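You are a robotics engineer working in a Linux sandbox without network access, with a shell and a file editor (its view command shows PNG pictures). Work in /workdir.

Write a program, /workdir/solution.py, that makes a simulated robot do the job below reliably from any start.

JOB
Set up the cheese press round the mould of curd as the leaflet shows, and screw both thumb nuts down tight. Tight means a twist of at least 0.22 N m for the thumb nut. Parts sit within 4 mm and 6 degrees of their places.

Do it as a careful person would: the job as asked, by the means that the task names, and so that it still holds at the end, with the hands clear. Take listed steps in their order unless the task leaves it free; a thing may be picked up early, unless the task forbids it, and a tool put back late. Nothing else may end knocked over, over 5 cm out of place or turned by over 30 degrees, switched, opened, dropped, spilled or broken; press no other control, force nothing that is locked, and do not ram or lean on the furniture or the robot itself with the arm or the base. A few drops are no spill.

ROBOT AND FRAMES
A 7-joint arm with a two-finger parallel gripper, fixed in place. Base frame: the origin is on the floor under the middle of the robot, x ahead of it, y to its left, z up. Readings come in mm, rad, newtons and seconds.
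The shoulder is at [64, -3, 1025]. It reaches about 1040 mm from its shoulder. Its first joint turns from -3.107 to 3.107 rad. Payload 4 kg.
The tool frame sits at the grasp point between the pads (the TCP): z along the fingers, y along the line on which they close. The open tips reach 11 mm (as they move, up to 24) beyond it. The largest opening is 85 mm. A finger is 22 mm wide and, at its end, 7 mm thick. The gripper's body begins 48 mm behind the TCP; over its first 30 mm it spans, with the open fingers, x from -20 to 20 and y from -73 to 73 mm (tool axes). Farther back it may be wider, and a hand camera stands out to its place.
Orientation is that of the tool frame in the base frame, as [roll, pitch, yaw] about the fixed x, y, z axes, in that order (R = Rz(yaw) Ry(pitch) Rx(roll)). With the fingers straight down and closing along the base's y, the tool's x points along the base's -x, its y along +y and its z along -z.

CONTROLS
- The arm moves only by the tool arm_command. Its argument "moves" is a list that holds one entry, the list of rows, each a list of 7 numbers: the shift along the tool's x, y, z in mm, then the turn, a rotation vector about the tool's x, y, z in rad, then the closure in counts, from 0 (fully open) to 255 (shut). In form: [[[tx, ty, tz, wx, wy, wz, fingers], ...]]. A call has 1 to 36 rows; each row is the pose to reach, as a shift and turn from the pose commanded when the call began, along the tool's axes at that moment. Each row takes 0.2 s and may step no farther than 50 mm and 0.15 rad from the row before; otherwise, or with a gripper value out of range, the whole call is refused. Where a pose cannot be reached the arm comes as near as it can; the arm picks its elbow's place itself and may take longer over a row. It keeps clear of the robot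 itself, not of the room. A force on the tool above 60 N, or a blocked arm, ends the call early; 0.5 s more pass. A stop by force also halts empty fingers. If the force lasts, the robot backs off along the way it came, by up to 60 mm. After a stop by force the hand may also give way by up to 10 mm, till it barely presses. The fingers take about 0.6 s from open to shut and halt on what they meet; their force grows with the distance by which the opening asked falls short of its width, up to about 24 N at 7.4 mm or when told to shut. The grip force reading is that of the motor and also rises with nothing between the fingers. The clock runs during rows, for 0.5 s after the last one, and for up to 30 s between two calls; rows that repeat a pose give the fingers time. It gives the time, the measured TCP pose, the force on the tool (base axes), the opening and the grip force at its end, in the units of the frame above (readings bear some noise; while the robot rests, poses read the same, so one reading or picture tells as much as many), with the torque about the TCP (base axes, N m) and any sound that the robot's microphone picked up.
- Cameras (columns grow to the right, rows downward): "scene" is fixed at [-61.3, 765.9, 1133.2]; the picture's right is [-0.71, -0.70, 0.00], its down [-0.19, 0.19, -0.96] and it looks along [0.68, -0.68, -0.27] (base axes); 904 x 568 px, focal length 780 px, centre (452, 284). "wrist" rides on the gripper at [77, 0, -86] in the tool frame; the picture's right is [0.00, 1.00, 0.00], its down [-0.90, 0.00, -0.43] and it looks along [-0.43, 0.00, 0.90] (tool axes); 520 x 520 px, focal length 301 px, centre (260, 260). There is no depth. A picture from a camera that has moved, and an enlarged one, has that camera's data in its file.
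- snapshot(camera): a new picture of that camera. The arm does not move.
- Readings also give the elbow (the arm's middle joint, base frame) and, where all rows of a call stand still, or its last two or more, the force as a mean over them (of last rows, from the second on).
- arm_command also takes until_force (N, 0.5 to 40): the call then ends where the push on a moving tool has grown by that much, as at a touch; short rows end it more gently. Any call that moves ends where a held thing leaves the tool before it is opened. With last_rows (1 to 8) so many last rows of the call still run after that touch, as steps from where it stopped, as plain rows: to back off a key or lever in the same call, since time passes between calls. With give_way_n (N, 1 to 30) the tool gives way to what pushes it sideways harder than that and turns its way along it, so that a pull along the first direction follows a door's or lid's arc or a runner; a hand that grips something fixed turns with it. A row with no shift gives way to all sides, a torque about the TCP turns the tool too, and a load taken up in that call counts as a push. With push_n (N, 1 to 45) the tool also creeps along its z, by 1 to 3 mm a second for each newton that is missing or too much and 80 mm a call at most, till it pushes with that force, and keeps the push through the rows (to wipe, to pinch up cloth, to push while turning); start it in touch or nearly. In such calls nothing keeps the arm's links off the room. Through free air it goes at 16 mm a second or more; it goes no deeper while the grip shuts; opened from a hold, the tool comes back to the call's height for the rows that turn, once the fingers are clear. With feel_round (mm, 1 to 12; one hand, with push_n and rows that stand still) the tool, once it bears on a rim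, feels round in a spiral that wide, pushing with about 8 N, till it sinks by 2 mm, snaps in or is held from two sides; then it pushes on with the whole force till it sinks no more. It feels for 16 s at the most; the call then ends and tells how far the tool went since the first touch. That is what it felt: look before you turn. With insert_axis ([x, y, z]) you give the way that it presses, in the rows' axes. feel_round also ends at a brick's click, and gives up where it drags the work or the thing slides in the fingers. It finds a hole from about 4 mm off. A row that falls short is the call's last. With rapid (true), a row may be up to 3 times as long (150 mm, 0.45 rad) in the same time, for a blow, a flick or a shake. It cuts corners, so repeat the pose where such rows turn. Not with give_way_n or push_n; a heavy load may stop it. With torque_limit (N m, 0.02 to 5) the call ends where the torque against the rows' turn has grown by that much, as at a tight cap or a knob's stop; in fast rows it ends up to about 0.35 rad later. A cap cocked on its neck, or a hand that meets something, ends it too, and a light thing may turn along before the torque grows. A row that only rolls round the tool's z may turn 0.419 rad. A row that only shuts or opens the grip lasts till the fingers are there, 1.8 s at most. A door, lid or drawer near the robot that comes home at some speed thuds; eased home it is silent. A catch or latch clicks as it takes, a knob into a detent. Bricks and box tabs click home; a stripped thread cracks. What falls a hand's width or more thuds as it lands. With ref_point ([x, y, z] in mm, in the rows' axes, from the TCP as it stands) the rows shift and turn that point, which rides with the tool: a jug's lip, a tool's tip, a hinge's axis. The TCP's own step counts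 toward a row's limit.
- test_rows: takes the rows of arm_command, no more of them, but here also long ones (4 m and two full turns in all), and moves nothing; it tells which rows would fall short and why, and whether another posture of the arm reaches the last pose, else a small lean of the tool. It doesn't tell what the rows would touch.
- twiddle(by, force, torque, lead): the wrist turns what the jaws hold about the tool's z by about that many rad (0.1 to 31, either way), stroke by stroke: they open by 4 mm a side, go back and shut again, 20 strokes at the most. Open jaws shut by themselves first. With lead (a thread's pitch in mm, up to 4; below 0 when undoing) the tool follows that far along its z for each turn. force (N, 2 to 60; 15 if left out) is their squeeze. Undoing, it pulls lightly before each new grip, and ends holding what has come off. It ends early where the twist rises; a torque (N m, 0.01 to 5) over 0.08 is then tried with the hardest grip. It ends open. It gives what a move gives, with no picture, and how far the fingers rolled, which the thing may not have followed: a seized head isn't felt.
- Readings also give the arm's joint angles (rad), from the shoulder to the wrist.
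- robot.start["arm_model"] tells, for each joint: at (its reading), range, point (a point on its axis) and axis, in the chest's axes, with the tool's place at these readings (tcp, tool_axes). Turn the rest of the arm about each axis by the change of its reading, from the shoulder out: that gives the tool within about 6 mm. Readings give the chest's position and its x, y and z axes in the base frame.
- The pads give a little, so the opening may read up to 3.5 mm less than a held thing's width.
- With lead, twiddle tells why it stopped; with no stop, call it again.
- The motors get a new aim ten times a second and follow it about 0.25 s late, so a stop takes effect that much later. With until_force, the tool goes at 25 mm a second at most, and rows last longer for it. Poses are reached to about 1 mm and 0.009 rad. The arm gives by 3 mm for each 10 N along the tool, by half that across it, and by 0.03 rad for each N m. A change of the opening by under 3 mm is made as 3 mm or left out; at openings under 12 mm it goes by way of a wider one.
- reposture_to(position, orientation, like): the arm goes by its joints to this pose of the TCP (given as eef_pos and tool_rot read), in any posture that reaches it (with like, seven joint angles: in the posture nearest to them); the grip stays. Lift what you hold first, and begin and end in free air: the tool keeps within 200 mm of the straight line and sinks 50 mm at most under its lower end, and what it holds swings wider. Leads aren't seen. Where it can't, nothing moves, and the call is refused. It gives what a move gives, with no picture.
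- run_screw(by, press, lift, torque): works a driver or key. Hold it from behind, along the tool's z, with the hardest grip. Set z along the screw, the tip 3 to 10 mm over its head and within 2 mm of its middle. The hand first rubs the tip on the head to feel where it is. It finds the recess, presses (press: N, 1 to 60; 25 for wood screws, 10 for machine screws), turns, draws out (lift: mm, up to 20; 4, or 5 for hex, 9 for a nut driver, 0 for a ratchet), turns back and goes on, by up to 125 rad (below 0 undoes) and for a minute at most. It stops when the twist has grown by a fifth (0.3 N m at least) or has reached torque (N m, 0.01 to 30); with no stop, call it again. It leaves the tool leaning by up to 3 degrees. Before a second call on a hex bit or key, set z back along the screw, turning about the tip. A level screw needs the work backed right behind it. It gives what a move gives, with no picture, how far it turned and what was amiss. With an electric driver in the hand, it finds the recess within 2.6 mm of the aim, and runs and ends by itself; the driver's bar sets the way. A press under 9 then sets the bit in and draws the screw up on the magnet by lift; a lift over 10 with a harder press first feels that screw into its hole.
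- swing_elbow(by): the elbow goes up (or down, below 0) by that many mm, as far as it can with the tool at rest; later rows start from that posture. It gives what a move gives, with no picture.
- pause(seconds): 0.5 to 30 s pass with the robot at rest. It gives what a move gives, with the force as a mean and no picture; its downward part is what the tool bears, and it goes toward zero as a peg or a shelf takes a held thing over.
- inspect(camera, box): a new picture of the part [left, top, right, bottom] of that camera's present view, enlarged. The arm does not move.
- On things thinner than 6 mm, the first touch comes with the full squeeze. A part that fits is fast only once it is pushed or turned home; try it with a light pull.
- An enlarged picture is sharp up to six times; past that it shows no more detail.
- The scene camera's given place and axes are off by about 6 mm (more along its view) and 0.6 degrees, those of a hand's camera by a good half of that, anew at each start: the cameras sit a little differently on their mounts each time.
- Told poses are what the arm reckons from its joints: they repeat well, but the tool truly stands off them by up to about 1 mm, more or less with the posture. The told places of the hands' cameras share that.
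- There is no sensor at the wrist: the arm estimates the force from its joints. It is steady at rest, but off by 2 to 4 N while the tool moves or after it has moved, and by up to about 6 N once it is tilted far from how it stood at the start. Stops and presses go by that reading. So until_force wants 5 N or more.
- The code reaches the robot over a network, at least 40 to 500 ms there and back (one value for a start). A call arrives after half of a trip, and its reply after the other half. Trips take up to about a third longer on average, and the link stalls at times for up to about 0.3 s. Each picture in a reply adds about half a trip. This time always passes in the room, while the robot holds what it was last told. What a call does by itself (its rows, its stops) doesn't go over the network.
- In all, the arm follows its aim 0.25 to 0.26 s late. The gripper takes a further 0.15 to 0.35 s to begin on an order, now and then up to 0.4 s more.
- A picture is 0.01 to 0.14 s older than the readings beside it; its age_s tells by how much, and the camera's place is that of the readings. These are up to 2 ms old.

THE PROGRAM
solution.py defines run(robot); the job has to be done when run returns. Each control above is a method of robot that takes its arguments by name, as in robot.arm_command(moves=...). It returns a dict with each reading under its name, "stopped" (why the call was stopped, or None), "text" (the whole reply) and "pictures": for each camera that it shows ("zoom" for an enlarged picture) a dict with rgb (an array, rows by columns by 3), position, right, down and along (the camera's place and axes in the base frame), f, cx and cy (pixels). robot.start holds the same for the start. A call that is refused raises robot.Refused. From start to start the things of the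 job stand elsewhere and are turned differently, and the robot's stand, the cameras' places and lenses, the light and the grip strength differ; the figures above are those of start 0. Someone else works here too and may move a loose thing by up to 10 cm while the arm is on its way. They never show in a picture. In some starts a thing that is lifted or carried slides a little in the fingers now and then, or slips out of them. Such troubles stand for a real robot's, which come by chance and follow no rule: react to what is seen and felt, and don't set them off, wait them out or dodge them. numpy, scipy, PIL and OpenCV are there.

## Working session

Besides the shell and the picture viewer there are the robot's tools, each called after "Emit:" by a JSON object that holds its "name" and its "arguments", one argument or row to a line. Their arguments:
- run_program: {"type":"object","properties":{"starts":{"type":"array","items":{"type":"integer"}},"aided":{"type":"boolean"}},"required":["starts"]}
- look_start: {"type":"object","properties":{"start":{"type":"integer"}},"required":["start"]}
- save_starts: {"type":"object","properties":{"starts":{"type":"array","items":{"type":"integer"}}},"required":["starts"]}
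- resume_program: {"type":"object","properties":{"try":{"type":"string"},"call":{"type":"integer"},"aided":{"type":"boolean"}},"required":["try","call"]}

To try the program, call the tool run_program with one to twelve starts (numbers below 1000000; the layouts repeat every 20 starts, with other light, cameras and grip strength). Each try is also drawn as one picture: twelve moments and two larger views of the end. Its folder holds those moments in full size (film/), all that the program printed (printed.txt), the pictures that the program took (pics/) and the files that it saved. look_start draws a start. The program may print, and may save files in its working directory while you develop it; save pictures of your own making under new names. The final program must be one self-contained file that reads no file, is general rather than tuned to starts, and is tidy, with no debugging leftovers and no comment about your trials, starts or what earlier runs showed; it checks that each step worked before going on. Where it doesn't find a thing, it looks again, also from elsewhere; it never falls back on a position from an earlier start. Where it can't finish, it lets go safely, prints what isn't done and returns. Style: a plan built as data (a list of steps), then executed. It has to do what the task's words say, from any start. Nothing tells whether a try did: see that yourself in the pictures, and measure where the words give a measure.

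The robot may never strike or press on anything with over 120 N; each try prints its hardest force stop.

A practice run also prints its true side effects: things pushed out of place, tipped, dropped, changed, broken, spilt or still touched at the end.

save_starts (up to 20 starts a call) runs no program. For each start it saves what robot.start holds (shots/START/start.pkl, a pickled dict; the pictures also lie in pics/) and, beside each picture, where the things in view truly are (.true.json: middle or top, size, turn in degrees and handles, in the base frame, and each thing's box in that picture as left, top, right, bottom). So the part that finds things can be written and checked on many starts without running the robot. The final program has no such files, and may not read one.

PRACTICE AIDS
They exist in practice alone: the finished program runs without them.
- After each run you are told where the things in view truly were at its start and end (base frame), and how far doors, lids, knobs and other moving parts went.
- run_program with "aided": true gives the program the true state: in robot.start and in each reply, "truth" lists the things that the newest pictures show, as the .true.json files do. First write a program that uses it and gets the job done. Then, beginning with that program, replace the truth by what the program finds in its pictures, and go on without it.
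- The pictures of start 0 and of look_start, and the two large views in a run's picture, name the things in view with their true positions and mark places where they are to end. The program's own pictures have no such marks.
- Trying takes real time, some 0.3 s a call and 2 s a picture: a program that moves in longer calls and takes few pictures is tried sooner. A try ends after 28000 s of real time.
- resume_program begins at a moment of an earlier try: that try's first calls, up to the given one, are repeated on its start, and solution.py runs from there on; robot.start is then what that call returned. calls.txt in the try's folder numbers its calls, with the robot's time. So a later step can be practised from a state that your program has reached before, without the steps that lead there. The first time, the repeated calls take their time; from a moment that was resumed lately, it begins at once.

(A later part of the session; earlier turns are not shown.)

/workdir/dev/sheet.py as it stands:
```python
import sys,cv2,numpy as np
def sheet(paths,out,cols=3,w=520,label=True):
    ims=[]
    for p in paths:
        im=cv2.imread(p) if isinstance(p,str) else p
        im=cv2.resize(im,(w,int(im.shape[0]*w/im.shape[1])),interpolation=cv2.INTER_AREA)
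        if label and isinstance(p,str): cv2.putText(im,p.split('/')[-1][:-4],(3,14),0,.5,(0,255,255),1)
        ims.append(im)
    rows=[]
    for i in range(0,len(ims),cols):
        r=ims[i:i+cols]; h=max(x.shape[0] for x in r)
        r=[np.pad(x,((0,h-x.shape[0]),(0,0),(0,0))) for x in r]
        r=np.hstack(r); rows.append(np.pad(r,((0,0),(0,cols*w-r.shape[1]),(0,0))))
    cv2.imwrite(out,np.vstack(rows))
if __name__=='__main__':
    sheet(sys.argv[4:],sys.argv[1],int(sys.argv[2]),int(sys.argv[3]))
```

View /workdir/v/a.png

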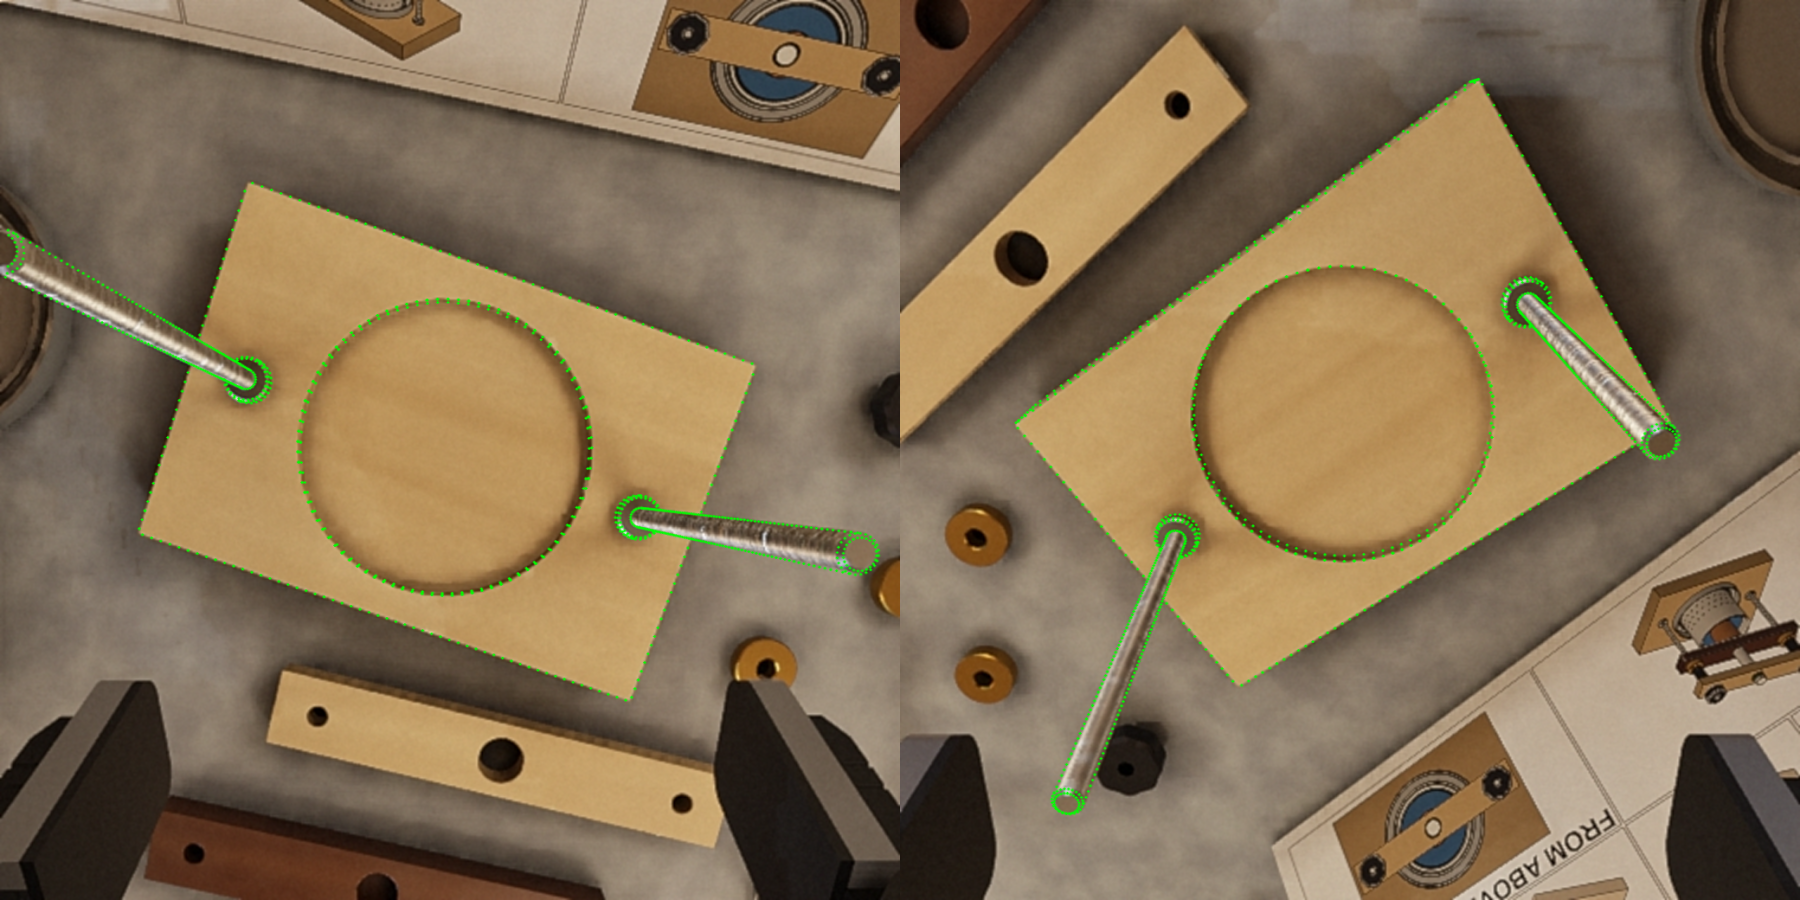

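```bash
cd /workdir; ls; ls dev; wc -l dev/*.py; cat dev/p1_shapes.py
```

```text
dev
pics
runs
shots
solution.py
start0
v
c1.py
core.py
data.py
lib0.py
lib1.py
m1.py
m2.py
p1_shapes.py
p2_vision.py
sheet.py
t1.py
vis.py
   24 dev/c1.py
   26 dev/core.py
   12 dev/data.py
   56 dev/lib0.py
   59 dev/lib1.py
   20 dev/m1.py
   10 dev/m2.py
  226 dev/p1_shapes.py
  168 dev/p2_vision.py
   16 dev/sheet.py
    9 dev/t1.py
   33 dev/vis.py
  659 total
"""Sets up the cheese press round the mould of curd and tightens both thumb nuts.

Lengths are in mm, angles in rad, places in the robot's base frame. Parts are found by
fitting models of their shapes to pictures from the wrist camera.
"""
import itertools
from collections import namedtuple
from dataclasses import dataclass

import cv2
import numpy as np
from scipy import ndimage
from scipy.spatial import cKDTree
from scipy.spatial.transform import Rotation

X, Y, Z = np.eye(3)
TABLE = 740.0                               # height of the table top
WORK_AREA = (290, 930, -420, 660)           # x and y limits of the search for parts
ROD_SPAN, ROD_TOP = 85.0, 217.0             # the rods, measured from the middle of the base's foot


class Trouble(Exception):
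    """Something did not go as planned."""


# ---------------------------------------------------------------- geometry

def unit(v):
    return v / np.maximum(np.linalg.norm(v, axis=-1, keepdims=True), 1e-9)


def turn(vector):
    return Rotation.from_rotvec(vector).as_matrix()


def wrap(angle, period=2 * np.pi):
    return (angle + period / 2) % period - period / 2


def bearing(v):
    return float(np.arctan2(v[1], v[0]))


def direction(angle):
    return np.array([np.cos(angle), np.sin(angle), 0.0])


def at_height(point, z):
    return np.array([point[0], point[1], z], float)


@dataclass
class Pose:
    p: np.ndarray
    R: np.ndarray

    def __matmul__(self, other):
        return Pose(self.p + self.R @ other.p, self.R @ other.R)

    def inverse(self):
        return Pose(-self.R.T @ self.p, self.R.T)

    def out(self, points):
        return points @ self.R.T + self.p

    def into(self, points):
        return (points - self.p) @ self.R

    def shifted(self, by):
        return Pose(self.p + by, self.R)

    @property
    def tilt(self):
        return float(np.arccos(np.clip(self.R[2, 2], -1, 1)))


class Round(namedtuple("Round", "r low high bevel x", defaults=(0.0, 0.0))):
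    """An upright cylinder with bevelled ends. As a hole, its bevel is negative."""

    def distance(self, P):
        side = np.hypot(P[..., 0] - self.x, P[..., 1]) - self.r
        end = np.maximum(self.low - P[..., 2], P[..., 2] - self.high)
        if self.bevel < 0:
            return np.maximum(np.minimum(side, (side - end + self.bevel) * 0.707), end - 0.5)
        inside = np.maximum(np.maximum(side, end), (side + end + self.bevel) * 0.707)
        return np.where((side > 0) & (end > 0), np.maximum(inside, np.hypot(side, end)), inside)

    def edges(self, eye):
        """Points and tangents of the rims, and of the outline as seen from `eye`."""
        b = abs(self.bevel)
        rims = {(self.r - self.bevel, self.high), (self.r, self.high - b), (self.r, self.low + b)}
        a = np.linspace(0, 2 * np.pi, int(np.clip(self.r * 3, 24, 90)), endpoint=False)
        radial = np.c_[np.cos(a), np.sin(a), 0 * a]
        for r, z in sorted(rims):
            yield r * radial + [self.x, 0, z], np.cross(Z, radial)
        to_eye = eye[:2] - [self.x, 0]
        if self.bevel >= 0 and np.hypot(*to_eye) > 1.1 * self.r:
            z = np.arange(self.low + b + 1, self.high - b, 2.5)[:, None]
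            for side in (-1, 1):
                a = bearing(to_eye) + side * np.arccos(self.r / np.hypot(*to_eye))
                yield self.x * X + self.r * direction(a) + z * Z, np.tile(Z, (len(z), 1))


class Box(namedtuple("Box", "low high")):
    """A box between two corners."""

    def distance(self, P):
        d = np.maximum(self.low - P, P - self.high)
        return np.linalg.norm(np.maximum(d, 0), axis=-1) + np.minimum(d.max(-1), 0)

    def edges(self, eye):
        for axis, corner in itertools.product(range(3), itertools.product(*zip(self.low, self.high))):
            if corner[axis] == self.low[axis]:
                along = np.eye(3)[axis]
                s = np.arange(2, self.high[axis] - self.low[axis] - 1, 4.0)[:, None]
                yield corner + s * along, np.tile(along, (len(s), 1))

    def points(self, step):
        axes = [np.linspace(a, b, int(np.ceil((b - a) / step)) + 1) for a, b in zip(self.low, self.high)]
        P = np.stack(np.meshgrid(*axes), -1).reshape(-1, 3)
        return P[self.distance(P) > -0.01]


class Shape:
    """Solids less holes, and the colour of their skin. The origin is the middle of the foot."""

    def __init__(self, solids, holes=(), colour=None):
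        self.solids, self.holes, self.colour = solids, holes, colour
        self.round = all(isinstance(s, Round) for s in solids)
        if colour:
            self.half = np.max([(s.r, s.r) if isinstance(s, Round) else s.high[:2] for s in solids], 0)
            self.height = max(s.high if isinstance(s, Round) else s.high[2] for s in solids)
            self.skin = self.surface()

    def distance(self, P):
        d = np.min([s.distance(P) for s in self.solids], 0)
        return np.max([d] + [-h.distance(P) for h in self.holes], 0)

    def surface(self):
        step = max(1.5, np.sqrt(self.half.prod()) / 14)
        axes = [np.arange(-h - step, h + 2 * step, step) for h in self.half]
        P = np.stack(np.meshgrid(*axes, np.arange(-step, self.height + 2 * step, step)), -1).reshape(-1, 3)
        P = P[abs(self.distance(P)) < step / 2 + 0.01]
        for _ in range(3):
            slope = np.stack([self.distance(P + e) - self.distance(P - e) for e in np.eye(3) * 0.05], -1)
            P = P - unit(slope) * self.distance(P)[:, None]
        return P[abs(self.distance(P)) < 0.1]

    def edges(self, eye):
        P, T = map(np.vstack, zip(*(e for s in [*self.solids, *self.holes] for e in s.edges(eye))))
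        real = abs(self.distance(P)) < 0.3
        return P[real], T[real]


@dataclass(eq=False)
class Thing:
    kind: str
    pose: Pose
    shape: Shape = None
    score: float = 0.0

    def __post_init__(self):
        self.shape = self.shape or SHAPES[self.kind]

    def distance(self, P):
        return self.shape.distance(self.pose.into(P))

    def at(self, pose):
        return Thing(self.kind, pose, self.shape)

    @property
    def middle(self):
        return self.pose.out(Z * self.shape.height / 2)


# ---------------------------------------------------------------- the parts and the hand

# Colours as (red - green, green - blue, brightness, local contrast) on a log scale,
# relative to the table top: first the mean, then the tolerance.
COLOURS = {
    "pine": ((0.09, 0.19, 0.1, 0), (0.07, 0.11, 0.5, 9)),
    "walnut": ((0.48, 0.32, -0.95, 0), (0.17, 0.2, 0.6, 9)),
    "beech": ((0.30, 0.48, -0.15, 0), (0.13, 0.22, 0.5, 9)),
    "brass": ((0.37, 0.85, -0.55, 0), (0.2, 0.4, 0.7, 9)),
    "blue": ((-0.46, -0.38, -0.35, 0), (0.25, 0.25, 0.6, 9)),
    "black": ((0.08, 0.0, -1.6, 0), (0.2, 0.25, 0.55, 9)),
    "white": ((-0.04, -0.05, 0.35, 0), (0.1, 0.15, 0.35, 9)),
    "steel": ((0.08, 0.07, -0.4, 0), (0.1, 0.15, 0.45, 9)),
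    "coil": ((0.02, -0.02, -0.25, 0.35), (0.15, 0.2, 0.9, 0.22)),
}
RODS = (-ROD_SPAN, ROD_SPAN)
SHAPES = {
    "base": Shape([Box((-110, -75, 0), (110, 75, 32))] + [Round(4, 38, ROD_TOP, 0.8, x) for x in RODS]
                  + [Round(9, 32, 38, 0.8, x) for x in RODS], [Round(61, 26, 32, -0.01)], "pine"),
    "pan": Shape([Round(60, 0, 18)], [Round(58, 9, 18, -0.01), Round(46.5, 4, 9, -0.01)], "steel"),
    "mould": Shape([Round(45, 0, 72)], [Round(42, 49, 72, -0.01)], "white"),
    "follower": Shape([Round(40, 0, 8, 0.8), Round(9, 6, 26, 2)], [], "blue"),
    "block": Shape([Round(20, 0, 40, 0.8)], [Round(9.6, 0, 40, -0.8)], "beech"),
    "dark bar": Shape([Box((-105, -17, 0), (105, 17, 18))],
                      [Round(4.8, 0, 18, -0.01, x) for x in RODS] + [Round(9.5, 8, 18, -0.01)], "walnut"),
    "post": Shape([Round(9, 0, 85, 0.8)], [], "white"),
    "seat": Shape([Round(14, 0, 10, 0.8)], [Round(4.8, 0, 10, -0.8)], "brass"),
    "spring": Shape([Round(9.2, 0, 36, 1.2)], [Round(6, 0, 36, -1.2)], "coil"),
    "pale bar": Shape([Box((-105, -17, 0), (105, 17, 16))],
                      [Round(4.8, 0, 16, -0.01, x) for x in RODS] + [Round(10.5, 0, 16, -0.01)], "pine"),
    "nut": Shape([Round(17.3, 6, 20, 1.5), Round(9, 0, 7)], [Round(4, 0, 20, -0.01)], "black"),
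}


def fingertip(opening):
    """How far the fingertips reach beyond the TCP."""
    return float(np.sqrt(57.5 ** 2 - (opening / 2 - 5.5) ** 2) - 33)


def hand_shape(opening):
    """The fingers, their links, the gripper's body and the wrist, in the tool frame."""
    y, z = opening / 2, fingertip(opening)
    finger = [((-11, y, z - 38), (11, y + 7, z)), ((-9, y + 7, z - 40), (9, y + 14, z - 5)),
              ((-18, y + 1, z - 57), (18, y + 31, z - 38)), ((-20, 9, -95), (20, max(y + 31, 62), z - 55))]
    mirrored = [((a[0], -b[1], a[2]), (b[0], -a[1], b[2])) for a, b in finger]
    body = [((-20, -38, -80), (20, 38, -48)), ((-55, -42, -130), (42, 42, -80)),
            ((-46, -46, -340), (46, 46, -130)), ((40, -46, -175), (85, 46, -140))]
    return Shape([Box(*b) for b in finger + mirrored + body])


CAMERA_HOUSING = Box((42, -20, -125), (108, 20, -76))
```

```bash
cd /workdir; cat dev/p2_vision.py; cat dev/core.py dev/data.py dev/t1.py
```

```text
# ---------------------------------------------------------------- seeing

def smooth(image, sigma):
    return cv2.GaussianBlur(image, (0, 0), sigma)


def edge_field(image, sigma):
    """Edges as vectors at twice their angle, of length near 1 where the edge is clear."""
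    image = smooth(image, sigma)
    gx, gy = (cv2.Sobel(image, cv2.CV_32F, *d, scale=sigma / 8) for d in ((1, 0), (0, 1)))
    xx, yy, xy = ((a * b).sum(-1) for a, b in ((gx, gx), (gy, gy), (gx, gy)))
    return np.dstack([xx - yy, 2 * xy]) / (xx + yy + 0.03 ** 2)[..., None]


class View:
    """A picture from the wrist camera, with the hand as it stood in it."""

    def __init__(self, picture, hand):
        self.rgb, self.hand = picture["rgb"], hand
        self.f, self.centre = picture["f"], np.array([picture["cx"], picture["cy"]])
        axes = np.array([picture[k] for k in ("right", "down", "along")], float).T
        self.told = Pose(np.array(picture["position"], float), Rotation.from_matrix(axes).as_matrix())
        self.camera = self.told
        self.log = smooth(np.log(self.rgb.astype(np.float32) + 6), 0.7)
        self.fields = {}

    def project(self, P):
        local = self.camera.into(P)
        return local[..., :2] / np.maximum(local[..., 2:], 1) * self.f + self.centre

    def inside(self, P):
        uv = self.project(P)
        return ((uv > 3) & (uv < np.array(self.rgb.shape[1::-1]) - 3)).all(-1)

    def sample(self, image, P):
        uv = (self.project(P) - 0.5).astype(np.float32)
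        return cv2.remap(image, uv, None, cv2.INTER_LINEAR, borderMode=cv2.BORDER_REPLICATE)

    def scale(self, point):
        """Pixels to the mm at this point."""
        return self.f / max(self.camera.into(point)[2], 1)

    def sees(self, P, things):
        """Which points are in the picture and hidden neither by the hand nor by these things."""
        seen = self.inside(P)
        way = self.camera.p - P[seen]
        steps = np.r_[0.6:30:1.2, 30:250:4]
        length = np.linalg.norm(way, axis=1)[:, None] - 5
        rays = P[seen][:, None] + unit(way)[:, None] * np.minimum(steps, length)[..., None]
        hidden = (self.hand.distance(rays) < 1).any(1)
        for thing in things:
            near = np.linalg.norm(rays - thing.middle, axis=-1) < np.hypot(*thing.shape.half) + thing.shape.height
            hit = np.zeros(near.shape, bool)
            hit[near] = thing.distance(rays[near]) < -0.12
            hidden |= hit.any(1)
        seen[seen] = ~hidden
        return seen

    def edges_of(self, thing, others):
        """The visible edge points of a thing, and their tangents."""
        P, T = thing.shape.edges(thing.pose.into(self.camera.p))
        P, T = thing.pose.out(P), T @ thing.pose.R.T
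        seen = self.sees(P, [thing, *others])
        return P[seen], T[seen]

    def edge_match(self, P, T, shifts, blur):
        """How well the picture's edges run along these, for each shift of them."""
        sigma = round(max(blur * self.scale(P.mean(0)), 0.8), 1)
        if sigma not in self.fields:
            self.fields[sigma] = edge_field(self.log, sigma)
        along = self.project(P + T) - self.project(P)
        twice = 2 * np.arctan2(along[:, 1], along[:, 0])
        field = self.sample(self.fields[sigma], P + shifts[:, None])
        return -(field[..., 0] @ np.cos(twice) + field[..., 1] @ np.sin(twice))

    def edge_offsets(self, P, T, reach):
        """The way across each edge, how far that way the picture's edge lies, and its clearness."""
        across = unit(np.cross(T, P - self.camera.p))
        pixel = 1 / self.scale(P.mean(0))
        reach = max(reach, 1.6 * pixel)
        s = np.linspace(-1.5 * reach, 1.5 * reach, 49)
        line = P[:, None] + s[:, None] * across[:, None]
        profile = sum(self.sample(self.log, line + k * T[:, None]) for k in (-0.5, 0, 0.5)) / 3
        sigma = max(pixel * 0.7, reach / 10, 0.08) / (s[1] - s[0])
        slope = np.linalg.norm(ndimage.gaussian_filter1d(profile, sigma, axis=1, order=1), axis=-1) * sigma
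        peaks = (slope == ndimage.maximum_filter1d(slope, 3, axis=1)) & (abs(s) <= reach)
        merit = peaks * np.sqrt(slope) * np.exp(-(s / reach) ** 2)
        best = merit.argmax(1)
        strength = slope[np.arange(len(P)), best] * (merit.max(1) > 0)
        return across, s[best], strength ** 2 / (strength ** 2 + 0.02 ** 2)

    def likeness(self, colour, white):
        """For each pixel, how like this colour it is, from 0 to 1."""
        if colour not in self.fields:
            r, g, b = np.moveaxis(self.log - white, -1, 0)
            size = 1.5 * self.scale(self.camera.p + self.camera.R[:, 2] * (self.camera.p[2] - TABLE))
            contrast = np.sqrt(np.maximum(smooth(g * g, size) - smooth(g, size) ** 2, 0))
            mean, tolerance = np.float32(COLOURS[colour])
            off = (np.dstack([r - g, g - b, g, np.minimum(contrast, 0.35)]) - mean) / tolerance
            self.fields[colour] = np.exp(-(off ** 2).sum(-1) / 2)
        return self.fields[colour]


def slide(views, thing, others, shifts, blur=0.7):
    """The thing moved by that one of the shifts at which its edges match best."""
    total = np.zeros(len(shifts))
    for view in views:
        P, T = view.edges_of(thing, others)
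        if len(P):
            total += view.edge_match(P, T, shifts, blur)
    return thing.at(thing.pose.shifted(shifts[total.argmax()]))


def grid(reach, step, axes=(X, Y)):
    s = np.arange(-reach, reach + step / 2, step)
    return np.array(list(itertools.product(s, repeat=len(axes)))) @ np.array(axes)


def fit(views, thing, others, doubt, reaches=(1.5, 1.0, 0.6, 0.4), axes=np.eye(3), camera_doubt=None):
    """Fits the thing's edges to the pictures'.

    `doubt` is how far its place and turn may be off, along and about `axes`. With
    `camera_doubt` the camera's seat on the hand is fitted too, and the views are set by it.
    """
    doubt = np.r_[doubt, np.zeros(6) if camera_doubt is None else camera_doubt]
    moved = np.zeros(12)
    for reach in reaches:
        rows, offsets, weights = [], [], []
        for view in views:
            P, T = view.edges_of(thing, others)
            if len(P):
                across, offset, weight = view.edge_offsets(P, T, reach)
                own = view.camera.R
                rows.append(np.hstack([across @ axes, np.cross(P - thing.middle, across) @ axes,
                                       -across @ own, -np.cross(P - view.camera.p, across) @ own]))
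                offsets.append(offset)
                weights.append(weight)
        if not rows:
            break
        A, offset, weight = np.vstack(rows) * doubt, np.concatenate(offsets), np.concatenate(weights)
        step = np.zeros(12)
        for spread in (0.8, 0.5, 0.35, 0.25, 0.25):
            w = weight / (1 + ((offset - A @ step) / max(spread * reach, 0.12)) ** 2) ** 2
            step = np.linalg.solve(A.T * w @ A + np.eye(12), A.T * w @ offset - moved)
        moved += step
        step = step * doubt
        R = turn(axes @ step[3:6])
        thing = thing.at(Pose(thing.middle + axes @ step[:3] + R @ (thing.pose.p - thing.middle), R @ thing.pose.R))
        if camera_doubt is not None:
            for view in views:
                view.camera = view.camera @ Pose(step[6:9], turn(step[9:]))
    return thing


def rate(views, thing, others, white):
    """How well the thing's edges and colour agree with the pictures, from 0 to 1."""
    edge = edge_count = colour = colour_count = 0.0
    skin = thing.pose.out(thing.shape.skin[::len(thing.shape.skin) // 300 + 1])
    for view in views:
        P, T = view.edges_of(thing, others)
        seen = skin[view.sees(skin, [thing, *others])]
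        if len(P) and len(seen):
            edge += view.edge_match(P, T, np.zeros((1, 3)), 0.4)[0]
            colour += view.sample(view.likeness(thing.shape.colour, white), seen[None]).sum()
            edge_count, colour_count = edge_count + len(P), colour_count + len(seen)
    return max(edge, 0) / (edge_count + 10), colour / (colour_count + 5)
import glob
for f in sorted(glob.glob('/workdir/dev/p[0-9]_*.py')): exec(compile(open(f).read(),f,'exec'))
import data,vis,pickle
from sheet import sheet
def mkview(c,w=85,tool=None):
    R=np.array([c['right'],c['down'],c['along']]).T
    if tool is None:
        al=np.array([-.4305,0,.9026]); ri=np.array([0,1.,0]); M=Pose(np.array([76.7,0,-86.4]),np.array([ri,np.cross(al,ri),al]).T)
        tool=Pose(c['position'],R)@M.inverse()
    return View(c,Thing('hand',tool,hand_shape(w)))
NAMES={'dark':'dark bar','pale':'pale bar'}
def true_things(s):
    out=[]
    for k,v in data.truth(s).items():
        k=NAMES.get(k,k)
        if k in SHAPES:
            for t in v: out.append(Thing(k,Pose(at_height(t['centre'],740),turn(Z*np.radians(t['yaw'])))))
    return out
def overlay(v,things,others=(),scale=1,text=''):
    im=cv2.resize(v.rgb[:,:,::-1].copy(),None,fx=scale,fy=scale,interpolation=cv2.INTER_CUBIC)
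    for t in things:
        P,T=v.edges_of(t,[o for o in [*things,*others] if o is not t])
        for q in v.project(P): cv2.circle(im,tuple(np.int32((q*scale-.5)*16)),int(14*max(1,scale*.6)),(0,255,0),-1,cv2.LINE_AA,4)
    if text: cv2.putText(im,text,(3,18*scale),0,.6*scale,(0,255,255),scale)
    return im
np.set_printoptions(precision=2,suppress=True,linewidth=170)
import pickle,glob,json,numpy as np
from vis import *
def truth(s): 
    T={}
    for x in json.load(open(f'/workdir/shots/{s%20}/pics/000_scene.true.json'))['things']:
        n=x['name']; k=n.split()[0] if 'bar' in n else {'disc':'follower'}.get(n.split()[-1],n.split()[-1])
        T.setdefault(k,[]).append(x)
    return T
def survey_pics(s):
    return [load(p) for p in sorted(glob.glob(f'/workdir/runs/009_start{s}/pics/*zoom.png'))[:8]]
def calib_pics(s):
    return [load(p) for p in sorted(glob.glob(f'/workdir/runs/009_start{s}/pics/*zoom.png'))[8:12]]
from core import *
import time
for s in (1,2,3,5,8,9,10,12):
    t0=time.time()
    V=[mkview(c) for c in data.calib_pics(s)]; T=true_things(s); b=T[0]
    b2=fit(V,b,[],[3,3,0,0,0,.02],(5,4,3,2,1.5,1,.7,.7),camera_doubt=[3,3,3,.008,.008,.008])
    fix=V[0].told.inverse()@V[0].camera
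    print(s,b2.pose.p-b.pose.p,fix.p,np.degrees(Rotation.from_matrix(fix.R).as_rotvec()),rate(V,b2,[],np.log([145,125,105])),round(time.time()-t0,1))
    if s==9: sheet([overlay(v,[b2],scale=2) for v in V[:2]],'/workdir/v/a.png',2,900)
```

```bash
cd /workdir; cat dev/lib1.py; cat solution.py; ls runs 2>/dev/null; ls -d */ 
```

```text
import numpy as np, time, pickle, json
from scipy.spatial.transform import Rotation as Rot
def ori(h=0,lean=0):
    return Rot.from_euler('z',h).as_matrix()@np.diag([1.,-1,-1])@Rot.from_euler('y',lean).as_matrix()
def counts(w): return float(np.clip((85-w)*3,0,255))
def tip(w): return np.sqrt(57.5**2-(w/2-5.5)**2)-33
def U(a): return np.array([np.cos(a),np.sin(a),0.])
Z=np.array([0,0,1.])
class Arm:
    def __init__(s,robot):
        s.r=robot; s.take(robot.start); s.g=255 if robot.start['grip_force']>5 else counts(robot.start['grip_width']); s.T={}
        s.h=np.arctan2(s.R[1,0],s.R[0,0]); s.lean=np.arcsin(s.R[2,0])
        a=np.arctan2(s.p[1],s.p[0]-60)+robot.start['joint angles'][6]
        s.h+=2*np.pi*np.round((a-s.h)/2/np.pi)
        s.truth=robot.start.get('truth')
    def take(s,d):
        s.d=d
        if 'eef_pos' in d:
            s.p=np.array(d['eef_pos'],float); s.R=Rot.from_euler('xyz',d['tool_rot']).as_matrix()
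        if d.get('truth'): s.truth=d['truth']
        return d
    def show(s,tag=''):
        d=s.d
        print(tag,'t',d['time_s'],'p',d['eef_pos'],'F',d['wrist_force'],'T',d['wrist_torque'],'w',d['grip_width'],d['grip_force'],*[l[:400] for l in d['text'].split('\n') if not l.startswith(('time_s','eef','tool_rot','wrist_','grip_','joint','elbow','chest','truth'))],flush=True)
    def go(s,p,h=None,lean=None,step=40,hold=0,**kw):
        p=np.array(p,float); h=s.h if h is None else h; lean=s.lean if lean is None else lean
        n=int(max(1,np.ceil(np.linalg.norm(p-s.p)/step),np.ceil(np.hypot(h-s.h,lean-s.lean)/.135)))
        ps=[(s.p+(p-s.p)*k/n,ori(s.h+(h-s.h)*k/n,s.lean+(lean-s.lean)*k/n)) for k in range(1,n+1)]
        ps+= [ps[-1]]*hold
        while ps:
            part,ps=ps[:20],ps[20:]
            rows=[[*map(float,s.R.T@(p-s.p)),*map(float,Rot.from_matrix(s.R.T@R).as_rotvec()),s.g] for p,R in part]
            d=s.take(s.r.arm_command(moves=[rows],**kw))
            if d['stopped']: break
        s.h,s.lean=h,lean
        if d['stopped'] and not kw: s.show('STOP')
        return d
    def over(s,p,h=None,lean=None,z=1000):
        s.go([*s.p[:2],max(z,s.p[2])]); s.go([*p[:2],z],h,lean); s.go(p)
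    def grip(s,w,n=1):
        s.g=counts(w)
        return s.take(s.r.arm_command(moves=[[[0,0,0,0,0,0,s.g]]*n]))
    def thing(s,name,k=0):
        return [x for x in s.truth if name in x['name']][k]
    def snap(s,cam='wrist'): return s.take(s.r.snapshot(camera=cam))
    def zoom(s,cam,P,half):
        pic=s.cam(cam); v=np.array(P)-pic['position']; z=v@pic['along']
        u=pic['cx']+pic['f']*(v@pic['right'])/z; w=pic['cy']+pic['f']*(v@pic['down'])/z
        W,H=(520,520) if cam=='wrist' else (904,568)
        h=min(max(half*pic['f']/z,H/12),H/2)
        hx=h*W/H
        u=np.clip(u,hx,W-hx); w=np.clip(w,h,H-h)
        return s.take(s.r.inspect(camera=cam,box=[int(u-hx),int(w-h),int(u+hx),int(w+h)]))
    def cam(s,cam):
        c=s.r.start['pictures'][cam] if cam in s.r.start['pictures'] else None
        if cam=='scene': return c or SCENE
        al=np.array([-.4305,0,.9026]); ri=np.array([0,1.,0])
        return dict(position=s.p+s.R@[77,0,-86.3],right=s.R@ri,down=s.R@np.cross(al,ri),along=s.R@al,f=300.7,cx=260,cy=260)
SCENE={k:np.array(v) for k,v in {"position": [-61.3, 765.9, 1133.2], "right": [-0.7102, -0.704, 0.0], "down": [-0.1896, 0.1913, -0.9631], "along": [0.678, -0.684, -0.2693], "f": 780.3, "cx": 452.0, "cy": 284.0}.items()}
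import numpy as np, time, pickle, json
from scipy.spatial.transform import Rotation as Rot
def ori(h=0,lean=0):
    return Rot.from_euler('z',h).as_matrix()@np.diag([1.,-1,-1])@Rot.from_euler('y',lean).as_matrix()
def counts(w): return float(np.clip((85-w)*3,0,255))
def tip(w): return np.sqrt(57.5**2-(w/2-5.5)**2)-33
def U(a): return np.array([np.cos(a),np.sin(a),0.])
Z=np.array([0,0,1.])
class Arm:
    def __init__(s,robot):
        s.r=robot; s.take(robot.start); s.g=255 if robot.start['grip_force']>5 else counts(robot.start['grip_width']); s.T={}
        s.h=np.arctan2(s.R[1,0],s.R[0,0]); s.lean=np.arcsin(s.R[2,0])
        a=np.arctan2(s.p[1],s.p[0]-60)+robot.start['joint angles'][6]
        s.h+=2*np.pi*np.round((a-s.h)/2/np.pi)
        s.truth=robot.start.get('truth')
    def take(s,d):
        s.d=d
        if 'eef_pos' in d:
            s.p=np.array(d['eef_pos'],float); s.R=Rot.from_euler('xyz',d['tool_rot']).as_matrix()
        if d.get('truth'): s.truth=d['truth']
        return d
    def show(s,tag=''):
        d=s.d
        print(tag,'t',d['time_s'],'p',d['eef_pos'],'F',d['wrist_force'],'T',d['wrist_torque'],'w',d['grip_width'],d['grip_force'],*[l[:400] for l in d['text'].split('\n') if not l.startswith(('time_s','eef','tool_rot','wrist_','grip_','joint','elbow','chest','truth'))],flush=True)
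    def go(s,p,h=None,lean=None,step=40,hold=0,**kw):
        p=np.array(p,float); h=s.h if h is None else h; lean=s.lean if lean is None else lean
        n=int(max(1,np.ceil(np.linalg.norm(p-s.p)/step),np.ceil(np.hypot(h-s.h,lean-s.lean)/.135)))
        ps=[(s.p+(p-s.p)*k/n,ori(s.h+(h-s.h)*k/n,s.lean+(lean-s.lean)*k/n)) for k in range(1,n+1)]
        ps+= [ps[-1]]*hold
        while ps:
            part,ps=ps[:20],ps[20:]
            rows=[[*map(float,s.R.T@(p-s.p)),*map(float,Rot.from_matrix(s.R.T@R).as_rotvec()),s.g] for p,R in part]
            d=s.take(s.r.arm_command(moves=[rows],**kw))
            if d['stopped']: break
        s.h,s.lean=h,lean
        if d['stopped'] and not kw: s.show('STOP')
        return d
    def over(s,p,h=None,lean=None,z=1000):
        s.go([*s.p[:2],max(z,s.p[2])]); s.go([*p[:2],z],h,lean); s.go(p)
    def grip(s,w,n=1):
        s.g=counts(w)
        return s.take(s.r.arm_command(moves=[[[0,0,0,0,0,0,s.g]]*n]))
    def thing(s,name,k=0):
        return [x for x in s.truth if name in x['name']][k]
    def snap(s,cam='wrist'): return s.take(s.r.snapshot(camera=cam))
    def zoom(s,cam,P,half):
        pic=s.cam(cam); v=np.array(P)-pic['position']; z=v@pic['along']
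        u=pic['cx']+pic['f']*(v@pic['right'])/z; w=pic['cy']+pic['f']*(v@pic['down'])/z
        W,H=(520,520) if cam=='wrist' else (904,568)
        h=min(max(half*pic['f']/z,H/12),H/2)
        hx=h*W/H
        u=np.clip(u,hx,W-hx); w=np.clip(w,h,H-h)
        return s.take(s.r.inspect(camera=cam,box=[int(u-hx),int(w-h),int(u+hx),int(w+h)]))
    def cam(s,cam):
        c=s.r.start['pictures'][cam] if cam in s.r.start['pictures'] else None
        if cam=='scene': return c or SCENE
        al=np.array([-.4305,0,.9026]); ri=np.array([0,1.,0])
        return dict(position=s.p+s.R@[77,0,-86.3],right=s.R@ri,down=s.R@np.cross(al,ri),along=s.R@al,f=300.7,cx=260,cy=260)
SCENE={k:np.array(v) for k,v in {"position": [-61.3, 765.9, 1133.2], "right": [-0.7102, -0.704, 0.0], "down": [-0.1896, 0.1913, -0.9631], "along": [0.678, -0.684, -0.2693], "f": 780.3, "cx": 452.0, "cy": 284.0}.items()}
def run(robot):
    a=Arm(robot); t0=time.time(); log=[]; T0=list(a.truth)
    def rec(tag):
        pic=list(a.d['pictures'].values())[-1]
        log.append(dict(tag=tag,pic=pic,p=a.p,R=a.R,w=a.d.get('grip_width'),truth=a.d['truth'],q=q))
    a.go([*a.p[:2],1110]); a.go([450,-200,1110],0,.44); 
    for x,ys in ((440,(-200,20,240,460)),(660,(400,200,0,-200))):
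        for y in ys:
            a.go([x,y,1090],0,.44); q=a.d['joint angles']; a.take(robot.inspect(camera='wrist',box=[90,0,430,340])); rec('survey')
    b=[x for x in T0 if 'base' in x['name']][0]; B=np.array([*b['centre'][:2],0.]); az=np.arctan2(B[1],B[0]-60)
    cam=np.array([77,0,-86.3])
    for h,lean,dist,z in ((az,.35,330,770),(az+2.2,0,380,800),(az-2.2,0,380,800),(az,0,330,800)):
        R=ori(h,lean); al=R@[-.30,0,.954]
        p=B+Z*z-al*dist-R@cam
        if h==az and lean==0: p[:2]-=U(az)[:2]*50
        p[2]=max(p[2],1000)
        a.go(p,h,lean); q=a.d['joint angles']; a.zoom('wrist',B+Z*800,170); rec('calib'); print(a.p,p)
    for t in T0:
        if not any(n in t['name'] for n in ('pan','mould','disc','block','bar','seat','spring','nut','post')): continue
        c=np.array(t['centre']); az=np.arctan2(c[1],c[0]-60); R=ori(az,.25); p=c-R@[-.42,0,.907]*(330 if c[2]<770 else 310)-R@cam
        p[2]=max(p[2],990)
        a.go([*a.p[:2],max(a.p[2],1000)]) if a.p[2]<985 else None
        a.go(p,az,.25); q=a.d['joint angles']; a.zoom('wrist',c,max(t['size'][0]/2+20,50)); rec(t['name'])
    pickle.dump(log,open('log.pkl','wb')); print(time.time()-t0)
002_start1
003_start0
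004_start0
005_start0
006_start0
007_start0
008_start0
009_start1
009_start10
009_start11
009_start12
009_start2
009_start3
009_start4
009_start5
009_start6
009_start7
009_start8
009_start9
dev/
pics/
runs/
shots/
start0/
v/
```

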